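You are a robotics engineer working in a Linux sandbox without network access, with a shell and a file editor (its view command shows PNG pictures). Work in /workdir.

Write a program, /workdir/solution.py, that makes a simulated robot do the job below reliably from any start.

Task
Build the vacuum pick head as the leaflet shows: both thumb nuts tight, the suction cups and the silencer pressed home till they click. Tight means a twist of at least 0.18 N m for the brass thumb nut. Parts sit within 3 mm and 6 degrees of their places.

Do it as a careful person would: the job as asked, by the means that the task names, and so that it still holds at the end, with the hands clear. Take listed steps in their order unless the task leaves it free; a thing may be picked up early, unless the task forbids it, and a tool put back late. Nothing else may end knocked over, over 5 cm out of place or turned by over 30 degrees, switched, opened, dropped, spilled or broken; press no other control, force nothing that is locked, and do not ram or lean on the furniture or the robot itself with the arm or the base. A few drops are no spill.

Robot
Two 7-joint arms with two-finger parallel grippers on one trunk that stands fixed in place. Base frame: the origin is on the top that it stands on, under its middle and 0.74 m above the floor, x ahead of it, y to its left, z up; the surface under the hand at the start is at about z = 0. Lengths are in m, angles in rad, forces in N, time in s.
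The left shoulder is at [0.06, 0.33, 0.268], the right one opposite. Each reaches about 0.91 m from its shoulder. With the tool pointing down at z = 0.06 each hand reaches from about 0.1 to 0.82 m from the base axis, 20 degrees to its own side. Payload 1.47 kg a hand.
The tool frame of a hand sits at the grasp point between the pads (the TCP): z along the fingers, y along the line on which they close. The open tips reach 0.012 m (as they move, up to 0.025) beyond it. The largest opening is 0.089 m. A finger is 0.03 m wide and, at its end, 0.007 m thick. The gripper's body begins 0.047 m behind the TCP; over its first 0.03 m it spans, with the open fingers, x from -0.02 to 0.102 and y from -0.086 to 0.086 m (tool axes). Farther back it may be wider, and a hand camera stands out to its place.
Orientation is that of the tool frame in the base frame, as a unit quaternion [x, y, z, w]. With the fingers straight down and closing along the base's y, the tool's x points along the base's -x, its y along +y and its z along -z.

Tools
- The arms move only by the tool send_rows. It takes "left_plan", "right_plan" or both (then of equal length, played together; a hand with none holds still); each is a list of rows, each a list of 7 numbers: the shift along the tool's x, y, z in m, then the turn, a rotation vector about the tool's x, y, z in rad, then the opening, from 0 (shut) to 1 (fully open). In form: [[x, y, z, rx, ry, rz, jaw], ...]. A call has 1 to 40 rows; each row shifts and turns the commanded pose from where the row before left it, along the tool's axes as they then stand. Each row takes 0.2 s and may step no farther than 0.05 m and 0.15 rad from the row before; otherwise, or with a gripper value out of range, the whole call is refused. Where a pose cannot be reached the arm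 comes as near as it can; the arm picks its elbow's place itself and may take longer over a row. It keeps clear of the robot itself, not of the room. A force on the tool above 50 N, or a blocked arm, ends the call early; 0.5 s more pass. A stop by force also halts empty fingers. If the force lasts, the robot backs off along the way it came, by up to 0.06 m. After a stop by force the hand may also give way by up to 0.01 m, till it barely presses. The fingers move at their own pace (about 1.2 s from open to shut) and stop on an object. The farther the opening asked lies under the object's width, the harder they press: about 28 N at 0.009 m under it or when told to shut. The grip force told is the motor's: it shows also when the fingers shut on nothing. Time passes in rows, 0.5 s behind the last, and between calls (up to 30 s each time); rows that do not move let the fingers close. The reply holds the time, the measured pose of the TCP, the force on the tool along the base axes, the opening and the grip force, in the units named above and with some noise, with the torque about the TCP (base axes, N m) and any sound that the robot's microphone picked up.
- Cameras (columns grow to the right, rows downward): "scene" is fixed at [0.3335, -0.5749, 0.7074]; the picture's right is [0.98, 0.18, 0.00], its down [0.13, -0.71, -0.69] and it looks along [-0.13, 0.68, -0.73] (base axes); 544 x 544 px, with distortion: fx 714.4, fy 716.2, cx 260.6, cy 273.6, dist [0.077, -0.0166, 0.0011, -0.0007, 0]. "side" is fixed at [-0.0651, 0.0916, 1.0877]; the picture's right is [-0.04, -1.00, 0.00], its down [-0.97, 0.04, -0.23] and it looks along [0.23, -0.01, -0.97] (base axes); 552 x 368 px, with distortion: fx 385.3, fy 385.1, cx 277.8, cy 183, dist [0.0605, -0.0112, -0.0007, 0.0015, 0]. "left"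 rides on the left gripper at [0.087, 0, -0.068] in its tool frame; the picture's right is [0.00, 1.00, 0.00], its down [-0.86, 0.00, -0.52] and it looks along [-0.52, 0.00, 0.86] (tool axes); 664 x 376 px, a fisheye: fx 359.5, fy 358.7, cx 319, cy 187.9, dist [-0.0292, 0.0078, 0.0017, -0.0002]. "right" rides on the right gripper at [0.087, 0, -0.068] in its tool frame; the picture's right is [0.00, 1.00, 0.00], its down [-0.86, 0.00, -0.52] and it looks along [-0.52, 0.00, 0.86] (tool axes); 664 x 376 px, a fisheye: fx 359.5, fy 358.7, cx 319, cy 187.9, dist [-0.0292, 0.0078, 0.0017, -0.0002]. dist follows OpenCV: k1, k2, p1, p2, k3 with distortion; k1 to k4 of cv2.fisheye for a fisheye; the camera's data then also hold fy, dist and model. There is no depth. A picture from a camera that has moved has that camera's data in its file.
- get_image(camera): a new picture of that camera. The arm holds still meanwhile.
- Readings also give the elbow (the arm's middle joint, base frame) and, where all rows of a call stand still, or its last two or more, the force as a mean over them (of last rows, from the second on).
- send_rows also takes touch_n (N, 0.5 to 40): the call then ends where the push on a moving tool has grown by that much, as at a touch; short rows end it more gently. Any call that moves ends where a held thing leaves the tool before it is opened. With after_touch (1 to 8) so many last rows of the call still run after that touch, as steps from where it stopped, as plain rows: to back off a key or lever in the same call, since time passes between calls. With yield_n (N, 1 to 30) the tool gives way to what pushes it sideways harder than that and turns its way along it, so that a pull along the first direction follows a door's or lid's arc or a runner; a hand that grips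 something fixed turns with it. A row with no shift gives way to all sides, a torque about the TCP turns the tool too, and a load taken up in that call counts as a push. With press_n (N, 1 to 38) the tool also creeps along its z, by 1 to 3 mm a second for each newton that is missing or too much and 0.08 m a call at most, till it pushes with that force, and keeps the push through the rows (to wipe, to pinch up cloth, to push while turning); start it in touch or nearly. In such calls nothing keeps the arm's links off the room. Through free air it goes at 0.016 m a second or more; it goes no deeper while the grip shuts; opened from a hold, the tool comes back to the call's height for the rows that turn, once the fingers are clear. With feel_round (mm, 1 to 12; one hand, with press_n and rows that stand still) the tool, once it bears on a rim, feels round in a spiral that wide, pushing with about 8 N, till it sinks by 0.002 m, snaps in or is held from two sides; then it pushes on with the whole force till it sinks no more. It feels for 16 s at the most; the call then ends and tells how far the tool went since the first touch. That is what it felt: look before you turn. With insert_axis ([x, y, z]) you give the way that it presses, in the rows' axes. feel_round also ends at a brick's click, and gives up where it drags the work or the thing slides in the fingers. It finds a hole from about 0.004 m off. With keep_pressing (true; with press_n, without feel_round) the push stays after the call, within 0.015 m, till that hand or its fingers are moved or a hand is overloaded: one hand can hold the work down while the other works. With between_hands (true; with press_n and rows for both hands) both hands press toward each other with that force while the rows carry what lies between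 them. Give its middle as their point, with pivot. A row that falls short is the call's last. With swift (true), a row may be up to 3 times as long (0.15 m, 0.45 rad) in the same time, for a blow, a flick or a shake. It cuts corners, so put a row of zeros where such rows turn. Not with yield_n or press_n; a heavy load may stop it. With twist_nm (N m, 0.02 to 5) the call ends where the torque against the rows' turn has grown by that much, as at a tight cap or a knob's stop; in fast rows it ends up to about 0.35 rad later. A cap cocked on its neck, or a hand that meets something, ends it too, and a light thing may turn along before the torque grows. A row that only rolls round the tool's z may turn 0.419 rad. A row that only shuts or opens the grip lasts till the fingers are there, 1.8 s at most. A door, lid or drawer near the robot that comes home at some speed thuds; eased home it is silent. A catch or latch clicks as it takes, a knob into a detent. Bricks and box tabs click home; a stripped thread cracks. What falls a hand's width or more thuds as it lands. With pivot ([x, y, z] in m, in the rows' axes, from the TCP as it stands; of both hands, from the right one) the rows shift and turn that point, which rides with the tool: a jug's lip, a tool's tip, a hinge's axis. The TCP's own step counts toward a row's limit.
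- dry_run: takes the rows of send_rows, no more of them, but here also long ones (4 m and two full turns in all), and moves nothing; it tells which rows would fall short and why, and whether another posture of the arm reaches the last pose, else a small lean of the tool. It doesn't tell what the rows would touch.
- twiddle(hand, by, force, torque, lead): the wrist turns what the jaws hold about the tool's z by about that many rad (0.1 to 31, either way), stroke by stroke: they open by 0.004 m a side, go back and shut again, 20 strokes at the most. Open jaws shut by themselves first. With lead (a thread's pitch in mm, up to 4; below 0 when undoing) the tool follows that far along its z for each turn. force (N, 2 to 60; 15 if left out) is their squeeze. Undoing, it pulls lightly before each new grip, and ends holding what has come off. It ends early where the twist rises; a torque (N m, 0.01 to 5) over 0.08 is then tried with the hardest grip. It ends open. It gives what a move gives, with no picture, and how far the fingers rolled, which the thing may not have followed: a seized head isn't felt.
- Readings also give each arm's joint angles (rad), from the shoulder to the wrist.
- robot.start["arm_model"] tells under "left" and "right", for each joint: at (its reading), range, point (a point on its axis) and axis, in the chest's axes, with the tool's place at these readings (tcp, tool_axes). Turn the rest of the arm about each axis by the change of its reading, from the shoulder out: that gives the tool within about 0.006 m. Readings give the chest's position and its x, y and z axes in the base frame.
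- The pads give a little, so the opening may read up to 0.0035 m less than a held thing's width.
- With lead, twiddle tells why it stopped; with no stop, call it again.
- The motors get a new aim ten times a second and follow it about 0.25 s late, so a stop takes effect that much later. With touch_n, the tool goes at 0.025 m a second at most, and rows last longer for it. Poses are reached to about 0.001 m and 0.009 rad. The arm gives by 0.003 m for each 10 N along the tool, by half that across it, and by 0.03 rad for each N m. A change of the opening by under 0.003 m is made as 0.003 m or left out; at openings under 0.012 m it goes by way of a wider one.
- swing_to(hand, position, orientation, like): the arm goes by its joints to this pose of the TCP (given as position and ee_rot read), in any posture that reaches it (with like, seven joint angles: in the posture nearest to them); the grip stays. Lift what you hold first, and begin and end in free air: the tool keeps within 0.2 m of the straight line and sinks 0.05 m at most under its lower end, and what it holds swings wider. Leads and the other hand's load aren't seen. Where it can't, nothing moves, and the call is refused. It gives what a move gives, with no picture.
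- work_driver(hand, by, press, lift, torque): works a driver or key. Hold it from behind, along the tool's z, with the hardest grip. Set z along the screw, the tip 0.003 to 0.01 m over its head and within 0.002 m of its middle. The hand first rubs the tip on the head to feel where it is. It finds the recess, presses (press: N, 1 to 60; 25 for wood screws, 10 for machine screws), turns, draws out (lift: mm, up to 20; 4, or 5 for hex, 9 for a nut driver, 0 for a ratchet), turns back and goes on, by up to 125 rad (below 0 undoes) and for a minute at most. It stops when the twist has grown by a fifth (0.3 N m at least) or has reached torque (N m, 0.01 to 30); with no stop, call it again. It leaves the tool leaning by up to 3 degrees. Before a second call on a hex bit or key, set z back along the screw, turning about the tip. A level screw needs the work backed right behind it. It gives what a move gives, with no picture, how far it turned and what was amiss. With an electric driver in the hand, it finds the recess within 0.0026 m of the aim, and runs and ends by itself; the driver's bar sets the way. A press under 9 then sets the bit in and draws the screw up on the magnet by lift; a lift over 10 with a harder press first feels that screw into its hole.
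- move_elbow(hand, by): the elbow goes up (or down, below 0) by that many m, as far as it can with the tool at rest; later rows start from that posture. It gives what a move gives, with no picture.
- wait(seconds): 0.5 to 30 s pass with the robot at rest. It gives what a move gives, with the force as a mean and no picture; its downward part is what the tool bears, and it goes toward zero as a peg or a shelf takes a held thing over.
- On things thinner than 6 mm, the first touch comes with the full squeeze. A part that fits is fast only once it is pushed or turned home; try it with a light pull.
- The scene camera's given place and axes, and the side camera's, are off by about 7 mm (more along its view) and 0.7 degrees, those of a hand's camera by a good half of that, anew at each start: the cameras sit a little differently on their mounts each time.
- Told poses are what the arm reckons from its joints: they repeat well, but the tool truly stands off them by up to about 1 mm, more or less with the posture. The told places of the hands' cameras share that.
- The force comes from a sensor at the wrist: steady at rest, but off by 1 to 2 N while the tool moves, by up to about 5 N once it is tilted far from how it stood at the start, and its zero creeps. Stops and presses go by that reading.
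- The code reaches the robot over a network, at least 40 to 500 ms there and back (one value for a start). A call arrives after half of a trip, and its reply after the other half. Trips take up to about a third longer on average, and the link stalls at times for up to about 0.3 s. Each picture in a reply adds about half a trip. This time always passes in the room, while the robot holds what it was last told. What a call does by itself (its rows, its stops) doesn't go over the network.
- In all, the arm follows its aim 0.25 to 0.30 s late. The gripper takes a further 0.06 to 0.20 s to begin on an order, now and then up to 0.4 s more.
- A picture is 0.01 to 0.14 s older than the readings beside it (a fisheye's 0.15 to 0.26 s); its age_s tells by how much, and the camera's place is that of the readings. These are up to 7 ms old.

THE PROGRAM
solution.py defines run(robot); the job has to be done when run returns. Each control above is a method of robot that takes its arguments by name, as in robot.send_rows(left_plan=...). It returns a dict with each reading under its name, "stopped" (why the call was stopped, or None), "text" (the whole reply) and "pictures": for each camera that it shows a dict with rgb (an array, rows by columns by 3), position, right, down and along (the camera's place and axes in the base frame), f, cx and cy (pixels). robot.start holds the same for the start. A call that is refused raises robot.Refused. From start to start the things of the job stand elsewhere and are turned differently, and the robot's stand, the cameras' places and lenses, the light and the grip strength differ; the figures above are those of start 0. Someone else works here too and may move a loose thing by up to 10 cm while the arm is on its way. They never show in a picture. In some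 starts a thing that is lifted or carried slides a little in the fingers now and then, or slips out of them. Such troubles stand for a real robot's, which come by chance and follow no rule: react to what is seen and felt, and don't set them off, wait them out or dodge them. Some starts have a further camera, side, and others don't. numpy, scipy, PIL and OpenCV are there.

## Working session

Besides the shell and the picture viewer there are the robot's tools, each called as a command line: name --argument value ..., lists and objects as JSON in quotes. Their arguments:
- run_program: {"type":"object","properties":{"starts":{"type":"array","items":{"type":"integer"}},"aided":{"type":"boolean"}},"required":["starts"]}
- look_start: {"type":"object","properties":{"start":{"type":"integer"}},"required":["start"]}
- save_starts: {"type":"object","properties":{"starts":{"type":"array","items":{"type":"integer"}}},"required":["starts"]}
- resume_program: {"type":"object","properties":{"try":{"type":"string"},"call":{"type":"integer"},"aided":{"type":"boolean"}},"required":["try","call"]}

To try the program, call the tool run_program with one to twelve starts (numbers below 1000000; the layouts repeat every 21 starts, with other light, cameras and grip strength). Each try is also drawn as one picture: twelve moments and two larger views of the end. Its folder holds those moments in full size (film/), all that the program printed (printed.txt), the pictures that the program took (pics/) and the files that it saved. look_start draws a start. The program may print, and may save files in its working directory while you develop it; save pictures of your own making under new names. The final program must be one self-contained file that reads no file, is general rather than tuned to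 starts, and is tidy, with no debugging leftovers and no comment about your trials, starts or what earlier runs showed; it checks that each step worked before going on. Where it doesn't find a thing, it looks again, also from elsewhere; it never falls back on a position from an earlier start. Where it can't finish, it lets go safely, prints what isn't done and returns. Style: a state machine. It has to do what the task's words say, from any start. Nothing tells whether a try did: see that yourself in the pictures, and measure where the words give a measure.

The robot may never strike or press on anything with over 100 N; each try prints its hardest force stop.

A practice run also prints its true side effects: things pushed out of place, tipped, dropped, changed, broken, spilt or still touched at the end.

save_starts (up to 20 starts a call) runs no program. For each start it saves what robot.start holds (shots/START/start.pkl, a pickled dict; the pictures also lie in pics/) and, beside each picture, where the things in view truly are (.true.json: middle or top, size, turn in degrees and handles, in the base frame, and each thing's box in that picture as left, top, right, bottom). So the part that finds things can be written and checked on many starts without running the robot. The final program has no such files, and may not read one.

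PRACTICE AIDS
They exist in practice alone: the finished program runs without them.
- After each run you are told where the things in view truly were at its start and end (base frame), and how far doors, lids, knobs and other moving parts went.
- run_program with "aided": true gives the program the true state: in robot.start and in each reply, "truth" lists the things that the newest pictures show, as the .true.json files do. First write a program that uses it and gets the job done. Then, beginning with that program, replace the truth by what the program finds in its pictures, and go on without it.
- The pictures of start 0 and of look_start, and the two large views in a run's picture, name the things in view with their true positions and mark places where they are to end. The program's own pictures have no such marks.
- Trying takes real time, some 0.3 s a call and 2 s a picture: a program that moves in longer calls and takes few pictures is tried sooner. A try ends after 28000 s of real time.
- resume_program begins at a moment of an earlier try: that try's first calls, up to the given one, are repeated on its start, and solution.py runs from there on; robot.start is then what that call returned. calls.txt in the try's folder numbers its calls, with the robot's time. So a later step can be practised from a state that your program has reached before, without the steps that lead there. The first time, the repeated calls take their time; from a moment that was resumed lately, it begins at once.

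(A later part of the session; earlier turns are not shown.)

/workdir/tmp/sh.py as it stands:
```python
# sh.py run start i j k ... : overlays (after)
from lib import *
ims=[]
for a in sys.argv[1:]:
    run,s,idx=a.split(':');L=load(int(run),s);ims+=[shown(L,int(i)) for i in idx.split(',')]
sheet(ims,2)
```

run_program --starts '[147,148,149,150,151,152,153,154,155,156,157,158]' --aided true

```text
start 147: the program ran to its end; ended at 772 s after 510 calls; force stops 0; side effects: none; picture: runs/028_start147/film.png
truly, at the start (base frame, m): sintered filter middle [0.086, 0.188, 0.007], turned 98.0 degrees; hard gasket middle [0.146, 0.509, 0.016], turned -104.0 degrees; cup plate middle [0.284, 0.415, 0.017], turned 62.0 degrees; brass thumb nut middle [0.329, -0.019, 0.008], turned -9.0 degrees; brass thumb nut middle [0.071, 0.05, 0.008], turned 70.0 degrees; suction cup middle [0.009, 0.226, 0.012], turned 172.0 degrees; suction cup middle [0.343, -0.138, 0.012], turned 131.0 degrees; suction cup middle [0.281, 0.267, 0.012], turned 166.0 degrees; suction cup middle [0.159, -0.252, 0.012], turned 103.0 degrees; suction cup middle [0.091, 0.023, 0.007], turned 29.0 degrees; plug-in silencer middle [0.079, -0.158, 0.02], turned -20.0 degrees; pick head leaflet middle [0.482, 0.109, 0.133], turned -94.0 degrees; peg board middle [0.25, -0.075, 0.011], turned -90.0 degrees; plate rest middle [0.19, 0.498, 0.007], turned -104.0 degrees; vacuum manifold middle [0.16, 0.235, 0.024], turned -90.0 degrees
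truly, at the end (base frame, m): sintered filter middle [0.263, 0.153, 0.021], turned -150.0 degrees; hard gasket middle [0.263, 0.153, 0.026], turned -150.0 degrees; cup plate middle [0.264, 0.153, 0.038], turned 30.0 degrees; brass thumb nut middle [0.347, 0.202, 0.044], turned -27.0 degrees; brass thumb nut middle [0.179, 0.105, 0.044], turned 127.0 degrees; suction cup middle [0.285, 0.166, 0.052], turned 111.0 degrees; suction cup middle [0.264, 0.153, 0.052], turned 161.0 degrees; suction cup middle [0.307, 0.179, 0.052], turned -180.0 degrees; suction cup middle [0.242, 0.141, 0.052], turned 117.0 degrees; suction cup middle [0.22, 0.128, 0.052], turned -135.0 degrees; plug-in silencer middle [0.137, 0.08, 0.035], turned -81.0 degrees
The pick head is built.
clock 771.8 pictures 57 cpu 79

start 148: the program ran to its end; ended at 651 s after 438 calls; force stops 0; side effects: none; picture: runs/028_start148/film.png
truly, at the start (base frame, m): sintered filter middle [0.03, -0.634, 0.007], turned 47.0 degrees; hard gasket middle [0.211, 0.042, 0.016], turned -73.0 degrees; cup plate middle [0.265, 0.109, 0.022], turned 120.0 degrees; brass thumb nut middle [0.059, -0.444, 0.008], turned -12.0 degrees; brass thumb nut middle [0.083, -0.497, 0.008], turned 74.0 degrees; suction cup middle [0.251, -0.654, 0.012], turned -31.0 degrees; suction cup middle [0.101, -0.222, 0.012], turned -8.0 degrees; suction cup middle [0.117, -0.672, 0.012], turned 9.0 degrees; suction cup middle [0.331, -0.317, 0.012], turned 12.0 degrees; suction cup middle [0.083, -0.615, 0.012], turned -77.0 degrees; plug-in silencer middle [0.22, -0.302, 0.02], turned -167.0 degrees; peg board middle [0.217, -0.632, 0.011], turned -97.0 degrees; pick head leaflet middle [0.516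, -0.243, 0.133], turned -93.0 degrees; plate rest middle [0.254, 0.055, 0.007], turned -73.0 degrees
truly, at the end (base frame, m): sintered filter middle [0.263, -0.139, 0.021], turned -180.0 degrees; hard gasket middle [0.263, -0.14, 0.026], turned -180.0 degrees; cup plate middle [0.264, -0.14, 0.038], turned -180.0 degrees; brass thumb nut middle [0.36, -0.139, 0.044], turned -63.0 degrees; brass thumb nut middle [0.166, -0.141, 0.044], turned 116.0 degrees; suction cup middle [0.264, -0.14, 0.052], turned 134.0 degrees; suction cup middle [0.314, -0.14, 0.052], turned -52.0 degrees; suction cup middle [0.214, -0.14, 0.052], turned 23.0 degrees; suction cup middle [0.289, -0.14, 0.052], turned 12.0 degrees; suction cup middle [0.239, -0.14, 0.052], turned -63.0 degrees; plug-in silencer middle [0.117, -0.141, 0.035], turned -152.0 degrees
The pick head is built.
clock 650.7 pictures 49 cpu 63

start 149: the program ran to its end; ended at 797 s after 438 calls; force stops 0; side effects: none; picture: runs/028_start149/film.png
truly, at the start (base frame, m): sintered filter middle [0.128, -0.215, 0.007], turned -144.0 degrees; hard gasket middle [0.068, 0.528, 0.016], turned -72.0 degrees; cup plate middle [0.13, 0.606, 0.023], turned -85.0 degrees; brass thumb nut middle [0.377, -0.107, 0.008], turned 59.0 degrees; brass thumb nut middle [0.036, 0.186, 0.008], turned 118.0 degrees; suction cup middle [0.241, -0.233, 0.012], turned 48.0 degrees; suction cup middle [0.228, 0.153, 0.012], turned -111.0 degrees; suction cup middle [0.338, -0.191, 0.012], turned -91.0 degrees; suction cup middle [0.071, 0.107, 0.012], turned 89.0 degrees; suction cup middle [0.224, 0.204, 0.012], turned 138.0 degrees; plug-in silencer middle [0.197, 0.023, 0.02], turned 168.0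 degrees; pick head leaflet middle [0.453, 0.262, 0.133], turned -78.0 degrees; peg board middle [0.25, -0.075, 0.011], turned -90.0 degrees; plate rest middle [0.111, 0.543, 0.007], turned -72.0 degrees; vacuum manifold middle [0.16, 0.235, 0.024], turned -90.0 degrees
truly, at the end (base frame, m): sintered filter middle [0.443, -0.134, 0.021], turned -106.0 degrees; hard gasket middle [0.444, -0.134, 0.026], turned -106.0 degrees; cup plate middle [0.443, -0.136, 0.038], turned 74.0 degrees; brass thumb nut middle [0.47, -0.042, 0.044], turned 41.0 degrees; brass thumb nut middle [0.417, -0.229, 0.044], turned -38.0 degrees; suction cup middle [0.45, -0.112, 0.052], turned 31.0 degrees; suction cup middle [0.443, -0.136, 0.052], turned -172.0 degrees; suction cup middle [0.457, -0.088, 0.052], turned -92.0 degrees; suction cup middle [0.429, -0.184, 0.052], turned -2.0 degrees; suction cup middle [0.436, -0.16, 0.052], turned 62.0 degrees; plug-in silencer middle [0.404, -0.276, 0.035], turned 64.0 degrees
[248 p18] CARRY: the manifold does not show clearly
The pick head is built.
clock 797.1 pictures 45 cpu 42

start 150: the program ran to its end; ended at 1038 s after 587 calls; force stops 0; side effects: none; picture: runs/028_start150/film.png
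truly, at the start (base frame, m): sintered filter middle [0.078, 0.139, 0.007], turned -96.0 degrees; hard gasket middle [0.028, 0.544, 0.016], turned -81.0 degrees; cup plate middle [0.197, 0.53, 0.01], turned 126.0 degrees; brass thumb nut middle [0.346, 0.025, 0.008], turned -5.0 degrees; brass thumb nut middle [0.242, 0.197, 0.008], turned -164.0 degrees; suction cup middle [0.026, 0.1, 0.012], turned 113.0 degrees; suction cup middle [0.337, 0.311, 0.012], turned 30.0 degrees; suction cup middle [0.007, 0.183, 0.012], turned -136.0 degrees; suction cup middle [0.207, -0.224, 0.012], turned 1.0 degrees; suction cup middle [0.02, -0.143, 0.012], turned 19.0 degrees; plug-in silencer middle [0.073, -0.02, 0.02], turned -38.0 degrees; pick head leaflet middle [0.53, 0.207, 0.133], turned -98.0 degrees; peg board middle [0.25, -0.075, 0.011], turned -90.0 degrees; plate rest middle [0.072, 0.551, 0.007], turned -81.0 degrees
truly, at the end (base frame, m): sintered filter middle [0.339, -0.203, 0.021], turned -90.0 degrees; hard gasket middle [0.338, -0.204, 0.026], turned -90.0 degrees; cup plate middle [0.338, -0.204, 0.038], turned 90.0 degrees; brass thumb nut middle [0.339, -0.301, 0.044], turned -11.0 degrees; brass thumb nut middle [0.338, -0.107, 0.044], turned -157.0 degrees; suction cup middle [0.338, -0.204, 0.052], turned -158.0 degrees; suction cup middle [0.338, -0.154, 0.052], turned -60.0 degrees; suction cup middle [0.338, -0.179, 0.052], turned -122.0 degrees; suction cup middle [0.338, -0.254, 0.052], turned 31.0 degrees; suction cup middle [0.338, -0.229, 0.052], turned 107.0 degrees; plug-in silencer middle [0.338, -0.058, 0.035], turned 37.0 degrees
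The pick head is built.
clock 1037.5 pictures 81 cpu 111

start 151: the program ran to its end; ended at 822 s after 539 calls; force stops 0; side effects: none; picture: runs/028_start151/film.png
truly, at the start (base frame, m): sintered filter middle [0.07, -0.193, 0.007], turned 97.0 degrees; hard gasket middle [0.112, 0.556, 0.016], turned -81.0 degrees; cup plate middle [0.261, 0.401, 0.018], turned -84.0 degrees; brass thumb nut middle [0.323, 0.124, 0.008], turned -91.0 degrees; brass thumb nut middle [0.056, 0.076, 0.008], turned 73.0 degrees; suction cup middle [0.319, -0.186, 0.012], turned -167.0 degrees; suction cup middle [0.3, -0.033, 0.012], turned 25.0 degrees; suction cup middle [0.253, 0.153, 0.012], turned 45.0 degrees; suction cup middle [0.178, -0.238, 0.012], turned 131.0 degrees; suction cup middle [0.228, -0.202, 0.028], turned 4.0 degrees; plug-in silencer middle [0.219, 0.088, 0.02], turned -151.0 degrees; pick head leaflet middle [0.489, 0.2, 0.133], turned -87.0 degrees; vacuum manifold middle [0.16, 0.235, 0.024], turned -90.0 degrees; peg board middle [0.233, -0.088, 0.011], turned -88.0 degrees
truly, at the end (base frame, m): sintered filter middle [0.387, -0.16, 0.021], turned -60.0 degrees; hard gasket middle [0.386, -0.16, 0.026], turned 120.0 degrees; cup plate middle [0.386, -0.16, 0.038], turned 120.0 degrees; brass thumb nut middle [0.338, -0.076, 0.044], turned -153.0 degrees; brass thumb nut middle [0.434, -0.244, 0.044], turned 98.0 degrees; suction cup middle [0.361, -0.117, 0.052], turned -152.0 degrees; suction cup middle [0.411, -0.204, 0.052], turned 46.0 degrees; suction cup middle [0.398, -0.182, 0.052], turned 30.0 degrees; suction cup middle [0.386, -0.16, 0.052], turned 131.0 degrees; suction cup middle [0.373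, -0.139, 0.052], turned -56.0 degrees; plug-in silencer middle [0.459, -0.286, 0.035], turned -90.0 degrees
The pick head is built.
clock 822.1 pictures 56 cpu 79

start 152: the program ran to its end; ended at 873 s after 481 calls; force stops 0; side effects: none; picture: runs/028_start152/film.png
truly, at the start (base frame, m): sintered filter middle [0.301, 0.4, 0.007], turned 102.0 degrees; hard gasket middle [0.223, -0.137, 0.016], turned 74.0 degrees; cup plate middle [0.163, -0.093, 0.024], turned 69.0 degrees; brass thumb nut middle [0.243, 0.426, 0.008], turned -107.0 degrees; brass thumb nut middle [0.316, 0.246, 0.008], turned -108.0 degrees; suction cup middle [0.292, 0.445, 0.025], turned -111.0 degrees; suction cup middle [0.324, 0.418, 0.012], turned -25.0 degrees; suction cup middle [0.196, 0.584, 0.012], turned 74.0 degrees; suction cup middle [0.016, 0.656, 0.012], turned -175.0 degrees; suction cup middle [0.026, 0.411, 0.012], turned -171.0 degrees; plug-in silencer middle [0.191, 0.619, 0.02], turned -174.0 degrees; vacuum manifold middle [0.19, 0.215, 0.024], turned 90.0 degrees; peg board middle [0.1, 0.525, 0.011], turned 90.0 degrees; plate rest middle [0.18, -0.124, 0.007], turned 74.0 degrees
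truly, at the end (base frame, m): sintered filter middle [0.292, 0.083, 0.021], turned 105.0 degrees; hard gasket middle [0.291, 0.084, 0.026], turned 105.0 degrees; cup plate middle [0.291, 0.084, 0.038], turned 105.0 degrees; brass thumb nut middle [0.317, -0.01, 0.044], turned -110.0 degrees; brass thumb nut middle [0.267, 0.177, 0.044], turned -125.0 degrees; suction cup middle [0.278, 0.132, 0.052], turned -52.0 degrees; suction cup middle [0.284, 0.108, 0.052], turned -10.0 degrees; suction cup middle [0.297, 0.06, 0.052], turned 73.0 degrees; suction cup middle [0.291, 0.084, 0.052], turned 110.0 degrees; suction cup middle [0.304, 0.036, 0.052], turned 8.0 degrees; plug-in silencer middle [0.329, -0.058, 0.035], turned 172.0 degrees
[174 p15] CARRY: the filter does not show in the fingers as it should
[711 p42] GRASP: the arm cannot go all the way down
[761 p47] GRASP: the arm cannot go all the way down
The pick head is built.
clock 872.5 pictures 54 cpu 59

start 153: the program ran to its end; ended at 703 s after 454 calls; force stops 0; side effects: none; picture: runs/028_start153/film.png
truly, at the start (base frame, m): sintered filter middle [0.035, -0.128, 0.007], turned 7.0 degrees; hard gasket middle [0.293, -0.499, 0.016], turned 62.0 degrees; cup plate middle [0.195, -0.507, 0.022], turned -89.0 degrees; brass thumb nut middle [0.204, 0.027, 0.008], turned -144.0 degrees; brass thumb nut middle [0.278, -0.133, 0.008], turned -70.0 degrees; suction cup middle [0.278, -0.057, 0.012], turned -41.0 degrees; suction cup middle [0.259, 0.048, 0.012], turned 85.0 degrees; suction cup middle [0.337, -0.094, 0.012], turned 139.0 degrees; suction cup middle [0.295, 0.156, 0.012], turned 36.0 degrees; suction cup middle [0.28, 0.241, 0.012], turned -163.0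 degrees; plug-in silencer middle [0.217, 0.158, 0.02], turned 79.0 degrees; vacuum manifold middle [0.19, -0.185, 0.024], turned 90.0 degrees; plate rest middle [0.253, -0.478, 0.007], turned 62.0 degrees; peg board middle [0.1, 0.125, 0.011], turned 90.0 degrees
truly, at the end (base frame, m): sintered filter middle [-0.024, -0.6, 0.021], turned -180.0 degrees; hard gasket middle [-0.024, -0.601, 0.026], turned 0.0 degrees; cup plate middle [-0.025, -0.601, 0.038], turned -180.0 degrees; brass thumb nut middle [0.073, -0.6, 0.044], turned -164.0 degrees; brass thumb nut middle [-0.121, -0.601, 0.044], turned -104.0 degrees; suction cup middle [-0.05, -0.602, 0.052], turned -175.0 degrees; suction cup middle [-0.025, -0.601, 0.052], turned -67.0 degrees; suction cup middle [-0.075, -0.602, 0.052], turned 20.0 degrees; suction cup middle [0.0, -0.601, 0.052], turned -113.0 degrees; suction cup middle [0.025, -0.601, 0.052], turned 33.0 degrees; plug-in silencer middle [0.122, -0.6, 0.035], turned 65.0 degrees; vacuum manifold middle [0.0, -0.6, 0.024], turned 0.0 degrees
The pick head is built.
clock 702.5 pictures 44 cpu 41

start 154: the program ran to its end; ended at 646 s after 436 calls; force stops 0; side effects: none; picture: runs/028_start154/film.png
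truly, at the start (base frame, m): sintered filter middle [0.061, -0.722, 0.007], turned 42.0 degrees; hard gasket middle [0.134, 0.056, 0.016], turned -90.0 degrees; cup plate middle [0.277, 0.012, 0.01], turned 114.0 degrees; brass thumb nut middle [0.059, -0.192, 0.008], turned 71.0 degrees; brass thumb nut middle [0.277, -0.403, 0.008], turned -101.0 degrees; suction cup middle [0.085, -0.624, 0.012], turned -37.0 degrees; suction cup middle [0.237, -0.767, 0.012], turned 132.0 degrees; suction cup middle [0.291, -0.285, 0.012], turned 50.0 degrees; suction cup middle [0.107, -0.563, 0.012], turned 164.0 degrees; suction cup middle [0.229, -0.337, 0.012], turned -133.0 degrees; plug-in silencer middle [0.14, -0.601, 0.02], turned 59.0 degrees; pick head leaflet middle [0.515, -0.228, 0.133], turned -82.0 degrees; peg board middle [0.25, -0.575, 0.011], turned -90.0 degrees; plate rest middle [0.179, 0.056, 0.007], turned -90.0 degrees
truly, at the end (base frame, m): sintered filter middle [0.298, -0.198, 0.021], turned 135.0 degrees; hard gasket middle [0.298, -0.198, 0.026], turned 135.0 degrees; cup plate middle [0.299, -0.198, 0.038], turned 135.0 degrees; brass thumb nut middle [0.229, -0.13, 0.044], turned 69.0 degrees; brass thumb nut middle [0.367, -0.266, 0.044], turned -117.0 degrees; suction cup middle [0.281, -0.181, 0.052], turned -35.0 degrees; suction cup middle [0.263, -0.163, 0.052], turned 148.0 degrees; suction cup middle [0.334, -0.233, 0.052], turned 52.0 degrees; suction cup middle [0.299, -0.198, 0.052], turned 150.0 degrees; suction cup middle [0.317, -0.216, 0.052], turned -177.0 degrees; plug-in silencer middle [0.194, -0.096, 0.035], turned 89.0 degrees
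The pick head is built.
clock 646.2 pictures 47 cpu 66

start 155: the program ran to its end; ended at 989 s after 599 calls; force stops 0; side effects: none; picture: runs/028_start155/film.png
truly, at the start (base frame, m): sintered filter middle [0.076, -0.07, 0.007], turned -86.0 degrees; hard gasket middle [0.157, 0.56, 0.016], turned -113.0 degrees; cup plate middle [0.24, 0.525, 0.024], turned -113.0 degrees; brass thumb nut middle [0.081, -0.178, 0.008], turned 162.0 degrees; brass thumb nut middle [0.071, 0.048, 0.008], turned 129.0 degrees; suction cup middle [0.032, -0.067, 0.012], turned -2.0 degrees; suction cup middle [0.185, -0.043, 0.012], turned 41.0 degrees; suction cup middle [0.279, 0.129, 0.012], turned -56.0 degrees; suction cup middle [0.254, -0.272, 0.012], turned -178.0 degrees; suction cup middle [0.303, -0.189, 0.012], turned 70.0 degrees; plug-in silencer middle [0.12, -0.068, 0.02], turned -75.0 degrees; pick head leaflet middle [0.486, 0.135, 0.133], turned -97.0 degrees; vacuum manifold middle [0.16, 0.234, 0.024], turned -90.0 degrees; peg board middle [0.25, -0.075, 0.011], turned -90.0 degrees; plate rest middle [0.199, 0.542, 0.007], turned -113.0 degrees
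truly, at the end (base frame, m): sintered filter middle [0.244, 0.184, 0.021], turned 46.0 degrees; hard gasket middle [0.244, 0.184, 0.026], turned -135.0 degrees; cup plate middle [0.244, 0.184, 0.038], turned -135.0 degrees; brass thumb nut middle [0.175, 0.115, 0.044], turned 113.0 degrees; brass thumb nut middle [0.311, 0.253, 0.044], turned -141.0 degrees; suction cup middle [0.244, 0.184, 0.052], turned -17.0 degrees; suction cup middle [0.226, 0.166, 0.052], turned 117.0 degrees; suction cup middle [0.209, 0.148, 0.052], turned -70.0 degrees; suction cup middle [0.279, 0.219, 0.052], turned -150.0 degrees; suction cup middle [0.262, 0.202, 0.052], turned 117.0 degrees; plug-in silencer middle [0.346, 0.288, 0.035], turned 30.0 degrees
[762 p50] GRASP: the fingers shut on 0.0000 m instead of the suction cup
The pick head is built.
clock 988.4 pictures 70 cpu 131

start 156: the program ran to its end; ended at 845 s after 540 calls; force stops 0; side effects: none; picture: runs/028_start156/film.png
truly, at the start (base frame, m): sintered filter middle [0.351, -0.102, 0.007], turned 60.0 degrees; hard gasket middle [0.147, 0.57, 0.016], turned -92.0 degrees; cup plate middle [0.245, 0.531, 0.024], turned 78.0 degrees; brass thumb nut middle [0.11, 0.032, 0.008], turned -51.0 degrees; brass thumb nut middle [0.136, -0.032, 0.008], turned -165.0 degrees; suction cup middle [0.349, 0.204, 0.012], turned 151.0 degrees; suction cup middle [0.223, -0.172, 0.012], turned 50.0 degrees; suction cup middle [0.203, -0.068, 0.012], turned -90.0 degrees; suction cup middle [0.338, -0.112, 0.025], turned -102.0 degrees; plug-in silencer middle [0.136, -0.226, 0.02], turned -114.0 degrees; pick head leaflet middle [0.496, 0.334, 0.133], turned -86.0 degrees; peg board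 middle [0.257, -0.062, 0.011], turned -90.0 degrees; vacuum manifold middle [0.16, 0.234, 0.024], turned -90.0 degrees
truly, at the end (base frame, m): sintered filter middle [0.308, 0.142, 0.021], turned 120.0 degrees; hard gasket middle [0.308, 0.142, 0.026], turned -61.0 degrees; cup plate middle [0.308, 0.142, 0.038], turned -61.0 degrees; brass thumb nut middle [0.356, 0.057, 0.044], turned -72.0 degrees; brass thumb nut middle [0.26, 0.225, 0.044], turned -176.0 degrees; suction cup middle [0.283, 0.186, 0.052], turned 135.0 degrees; suction cup middle [0.32, 0.12, 0.052], turned 138.0 degrees; suction cup middle [0.332, 0.098, 0.052], turned 149.0 degrees; suction cup middle [0.296, 0.164, 0.052], turned 29.0 degrees; suction cup middle [0.308, 0.142, 0.052], turned -103.0 degrees; plug-in silencer middle [0.381, 0.014, 0.035], turned -175.0 degrees
[635 p44] GRASP: the fingers shut on 0.0000 m instead of the suction cup
The pick head is built.
clock 844.8 pictures 62 cpu 95

start 157: the program ran to its end; ended at 807 s after 455 calls; force stops 0; side effects: none; picture: runs/028_start157/film.png
truly, at the start (base frame, m): sintered filter middle [0.205, 0.29, 0.007], turned 122.0 degrees; hard gasket middle [0.225, -0.584, 0.016], turned 91.0 degrees; cup plate middle [0.389, -0.561, 0.01], turned -78.0 degrees; brass thumb nut middle [0.289, -0.047, 0.008], turned 111.0 degrees; brass thumb nut middle [0.284, 0.062, 0.008], turned -112.0 degrees; suction cup middle [0.151, -0.197, 0.012], turned 169.0 degrees; suction cup middle [0.219, 0.103, 0.012], turned 7.0 degrees; suction cup middle [0.391, -0.172, 0.012], turned -4.0 degrees; suction cup middle [0.05, 0.124, 0.012], turned 39.0 degrees; suction cup middle [0.309, 0.145, 0.012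], turned -96.0 degrees; plug-in silencer middle [0.061, 0.052, 0.02], turned -180.0 degrees; vacuum manifold middle [0.24, -0.235, 0.024], turned 90.0 degrees; peg board middle [0.15, 0.075, 0.011], turned 90.0 degrees
truly, at the end (base frame, m): sintered filter middle [0.312, -0.239, 0.021], turned -60.0 degrees; hard gasket middle [0.311, -0.239, 0.026], turned 120.0 degrees; cup plate middle [0.312, -0.239, 0.038], turned -60.0 degrees; brass thumb nut middle [0.36, -0.324, 0.044], turned 1.0 degrees; brass thumb nut middle [0.263, -0.156, 0.044], turned -117.0 degrees; suction cup middle [0.336, -0.282, 0.052], turned 169.0 degrees; suction cup middle [0.312, -0.239, 0.052], turned -39.0 degrees; suction cup middle [0.324, -0.261, 0.052], turned -5.0 degrees; suction cup middle [0.287, -0.196, 0.052], turned -19.0 degrees; suction cup middle [0.299, -0.217, 0.052], turned -98.0 degrees; plug-in silencer middle [0.238, -0.113, 0.035], turned 165.0 degrees
[99 p9] GRASP: a move was cut short
[115 p10] GRASP: a move was cut short
[131 p11] GRASP: a move was cut short
The pick head is built.
clock 806.6 pictures 49 cpu 55

start 158: the program ran to its end; ended at 558 s after 386 calls; force stops 0; side effects: none; picture: runs/028_start158/film.png
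truly, at the start (base frame, m): sintered filter middle [0.028, 0.161, 0.007], turned -107.0 degrees; hard gasket middle [0.039, 0.569, 0.016], turned -80.0 degrees; cup plate middle [0.145, 0.562, 0.024], turned 88.0 degrees; brass thumb nut middle [0.079, 0.053, 0.008], turned -105.0 degrees; brass thumb nut middle [0.308, 0.106, 0.008], turned -174.0 degrees; suction cup middle [0.077, 0.051, 0.028], turned -140.0 degrees; suction cup middle [0.083, -0.047, 0.012], turned 33.0 degrees; suction cup middle [0.301, -0.084, 0.012], turned 148.0 degrees; suction cup middle [0.223, -0.006, 0.028], turned 72.0 degrees; suction cup middle [0.346, 0.06, 0.012], turned 155.0 degrees; plug-in silencer middle [0.165, -0.17, 0.02], turned -126.0 degrees; pick head leaflet middle [0.507, 0.345, 0.133], turned -103.0 degrees; peg board middle [0.23, -0.111, 0.011], turned -90.0 degrees; plate rest middle [0.083, 0.577, 0.007], turned -80.0 degrees; vacuum manifold middle [0.16, 0.234, 0.024], turned -90.0 degrees
truly, at the end (base frame, m): sintered filter middle [0.369, -0.122, 0.021], turned -120.0 degrees; hard gasket middle [0.31, -0.087, 0.018], turned 66.0 degrees; cup plate middle [0.145, 0.562, 0.024], turned 88.0 degrees; brass thumb nut middle [0.079, 0.053, 0.008], turned -105.0 degrees; brass thumb nut middle [0.308, 0.106, 0.008], turned -174.0 degrees; suction cup middle [0.077, 0.051, 0.028], turned -140.0 degrees; suction cup middle [0.083, -0.047, 0.012], turned 33.0 degrees; suction cup middle [0.301, -0.084, 0.012], turned 148.0 degrees; suction cup middle [0.223, -0.006, 0.028], turned 72.0 degrees; suction cup middle [0.346, 0.06, 0.012], turned 155.0 degrees; plug-in silencer middle [0.165, -0.17, 0.02], turned -126.0 degrees
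[180 p15] LAY_IN: the gasket does not find its way in
[187 p15] CARRY: the gasket is not in the fingers
[305 p45] SEARCH: a swing was refused
[328 p47] SEARCH: a swing was refused
Not done: gasket over the studs, cup plate over the studs, thumb nut 1 tight, thumb nut 2 tight, suction cup 1 clicked home, suction cup 2 clicked home, suction cup 3 clicked home, suction cup 4 clicked home, suction cup 5 clicked home, silencer clicked home
clock 558.2 pictures 91 cpu 56
```

```bash
cd /workdir; cd tmp; cat tr.py; python tr.py 28 158 125 215 | cut -c1-220
```

```text
import sys,re,glob
# tr.py run start from to : compact trace
d=glob.glob(f'/workdir/runs/{int(sys.argv[1]):03d}_start{sys.argv[2]}')[0]
a,b=(float(sys.argv[3]),float(sys.argv[4])) if len(sys.argv)>4 else (0,1e9)
mode=sys.argv[5] if len(sys.argv)>5 else ''
for l in open(d+'/trace.txt'):
    try:t=float(l.split()[0])
    except: print(l.rstrip());continue
    if not a<=t<=b: continue
    l=re.sub(r' +',' ',l.strip())
    l=re.sub(r'stopped in row (\d+) \(\w+ hand\): the force on the tool changed.*?(\{|$)',r'TOUCH\1 \2',l)
    l=re.sub(r'stopped in row (\d+) \(\w+ hand\): the torque grew.*?(\{|$)',r'TWIST\1 \2',l)
    l=l.replace('send_rows','rows').replace('0.0','.0').replace(', ',',').replace("'",'')
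    if 'j' not in mode: l=re.sub(r'\[[-\d.]+(,[-\d.]+){6}\]','',l)
    if 't' not in mode: l=re.sub(r'(\[[-\d.]+,[-\d.]+,[-\d.]+\]) \[[-\d.]+,[-\d.]+,([-\d.]+)\]',r'\1 \2',l)
    if 'e' in mode and not('errand' in l or 'TROUBLE' in l): continue
    if 's' in mode and ('swing' in l or re.match(r'[\d.]+ [A-Z_]+$',l)): continue
    print(l)
126.0 rows l 4 [0.3759 -0.1078 0.1347] [-0.2,-0.2,0.2] .0 .0384 
127.1 picture 13
127.1 CHOOSE
127.1 errand left gasket att 0 -> gasket over the studs cost 1.9 open .064 lean -0 [.0375 0.5683 .0286] [0.3690 -0.1214 .0239] cpu 0.8
127.1 APPROACH
129.9 swing_to l 0 [0.3227 -.0351 0.3301] [-0.2,0.2,-0.2] .0 .0384 
132.4 swing_to l 0 [0.3908 0.4554 0.2329] [-0.1,0.4,0.3] .0 .0384 
134.8 swing_to l 0 [.0368 0.5678 0.1139] [0.2,0.3,.0] .01 .0384 
136.0 rows l 1 [.0370 0.5680 0.1130] [-0.2,.0,0.1] .0 .0643 
137.1 picture 14
137.1 CHOOSE
137.1 errand left gasket att 0 -> gasket over the studs cost 1.8 open .064 lean 0 [.0386 0.5681 .0286] [0.3690 -0.1214 .0239] cpu 0.8
137.1 GRASP
139.9 rows l 4 [.0384 0.5679 .0491] [-0.2,0.1,0.3] .01 .0643 
141.8 rows l 6 {touch_n: 4} [.0385 0.5682 .0285] [-0.2,0.2,0.1] .01 .0643 
143.8 rows l 1 [.0385 0.5682 .0286] [-0.1,0.2,0.2] .01 .0475 
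145.3 rows l 4 [.0389 0.5675 0.1138] [-0.2,0.2,-0.1] .0 .0475 
145.3 CARRY
149.0 swing_to l 0 [0.2152 0.1741 0.1503] [-0.1,0.1,-0.1] .0 .0475 
151.5 swing_to l 0 [0.4352 -0.1592 0.1236] [-0.4,0.4,-0.4] .0 .048 
152.6 picture 15
152.6 LAY_IN
155.1 rows l 6 [0.3681 -0.1228 .0788] [-0.1,-0.1,.0] .01 .048 
156.9 rows l 14 {touch_n: 3} [0.3684 -0.1231 .0716] [.0,0.3,-0.4] .0 .048  TOUCH6 
158.0 rows l 2 [0.3685 -0.1235 .0706] [-0.4,-0.6,3.0] -.03 .048 
158.8 rows l 1 [0.3687 -0.1238 .0700] [-0.9,0.6,4.3] 0.1 .048 
159.7 rows l 1 [0.3686 -0.1237 .0695] [-0.4,0.5,4.2] .05 .048 
160.6 rows l 1 [0.3685 -0.1236 .0685] [-0.7,1.0,4.9] .05 .048 
161.4 rows l 1 [0.3685 -0.1236 .0684] [-0.6,0.8,4.8] .04 .048 
162.3 rows l 1 [0.3686 -0.1236 .0684] [-1.3,2.0,6.7] .06 .048 
165.5 rows l 13 [0.3701 -0.1249 .0684] [1.0,-0.9,5.4] -0.1 .048 
166.4 rows l 1 [0.3700 -0.1248 .0684] [.0,0.4,7.4] -.06 .048 
169.8 rows l 14 [0.3692 -0.1265 .0684] [-0.2,-1.3,6.7] .06 .048 
173.3 rows l 14 [0.3697 -0.1264 .0684] [0.9,-1.4,6.3] -.08 .048 
176.7 rows l 14 [0.3707 -0.1253 .0682] [0.9,-0.3,6.9] .08 .048 
18.0 rows l 13 [0.3702 -0.1258 .0682] [0.8,-1.2,6.3] -.02 .048 
18.0 TROUBLE LAY_IN the gasket does not find its way in
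18.0 RECOVER
182.4 rows l 3 [0.3687 -0.1218 0.1280] [-0.1,.0,-0.1] .0 .048 
182.4 CARRY
186.7 swing_to l 0 [0.3039 -.0844 0.1281] [-0.2,0.2,0.1] .0 .0132  stopped (left hand): the held thing left the tool; the commanded pose is now the measured one
186.7 TROUBLE CARRY the gasket is not in the fingers
186.7 RECOVER
189.7 rows l 1 [0.3038 -.0845 0.1279] [-0.1,0.2,0.2] .0 .0641 
190.8 picture 16
190.8 CHOOSE
190.8 SEARCH
192.6 swing_to l 0 [0.3035 -.0854 0.1999] [-0.2,.0,0.3] .0 .0641 
193.8 rows l 1 [0.3031 -.0847 0.2001] [-0.2,0.1,0.5] .0 .0888 
194.9 picture 17
194.9 CHOOSE
194.9 SEARCH
197.0 swing_to l 0 [0.3598 -.0997 0.2698] [-0.4,0.2,0.2] -.01 .0888 
198.1 picture 18
198.1 CHOOSE
198.1 SEARCH
20.0 swing_to l 0 [0.3008 -.0840 0.1996] [-0.1,0.2,0.7] .0 .0888 
201.1 picture 19
201.1 CHOOSE
201.1 SEARCH
204.2 swing_to l 0 [0.3468 .0601 0.1225] [-0.4,.0,0.1] .0 .0888 
205.3 picture 20
205.3 CHOOSE
205.3 SEARCH
208.2 swing_to l 0 [.0801 .0304 0.2086] [-0.1,0.3,0.1] .0 .0888 
209.3 swing_to l 0 [.0786 .0510 0.1381] [-0.5,0.4,0.3] .0 .0888 
210.4 picture 21
210.4 CHOOSE
210.4 SEARCH
212.9 swing_to l 0 [.0846 -.0461 0.1924] [-0.4,0.5,0.2] -.01 .0888 
214.1 swing_to l 0 [.0839 -.0454 0.1221] [-0.2,0.6,0.2] .0 .0888 
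```

```bash
cd /workdir/tmp; export OMP_NUM_THREADS=1; python sh.py 28:158:13,14,15,16,17,18
```

```text
(no output)
```

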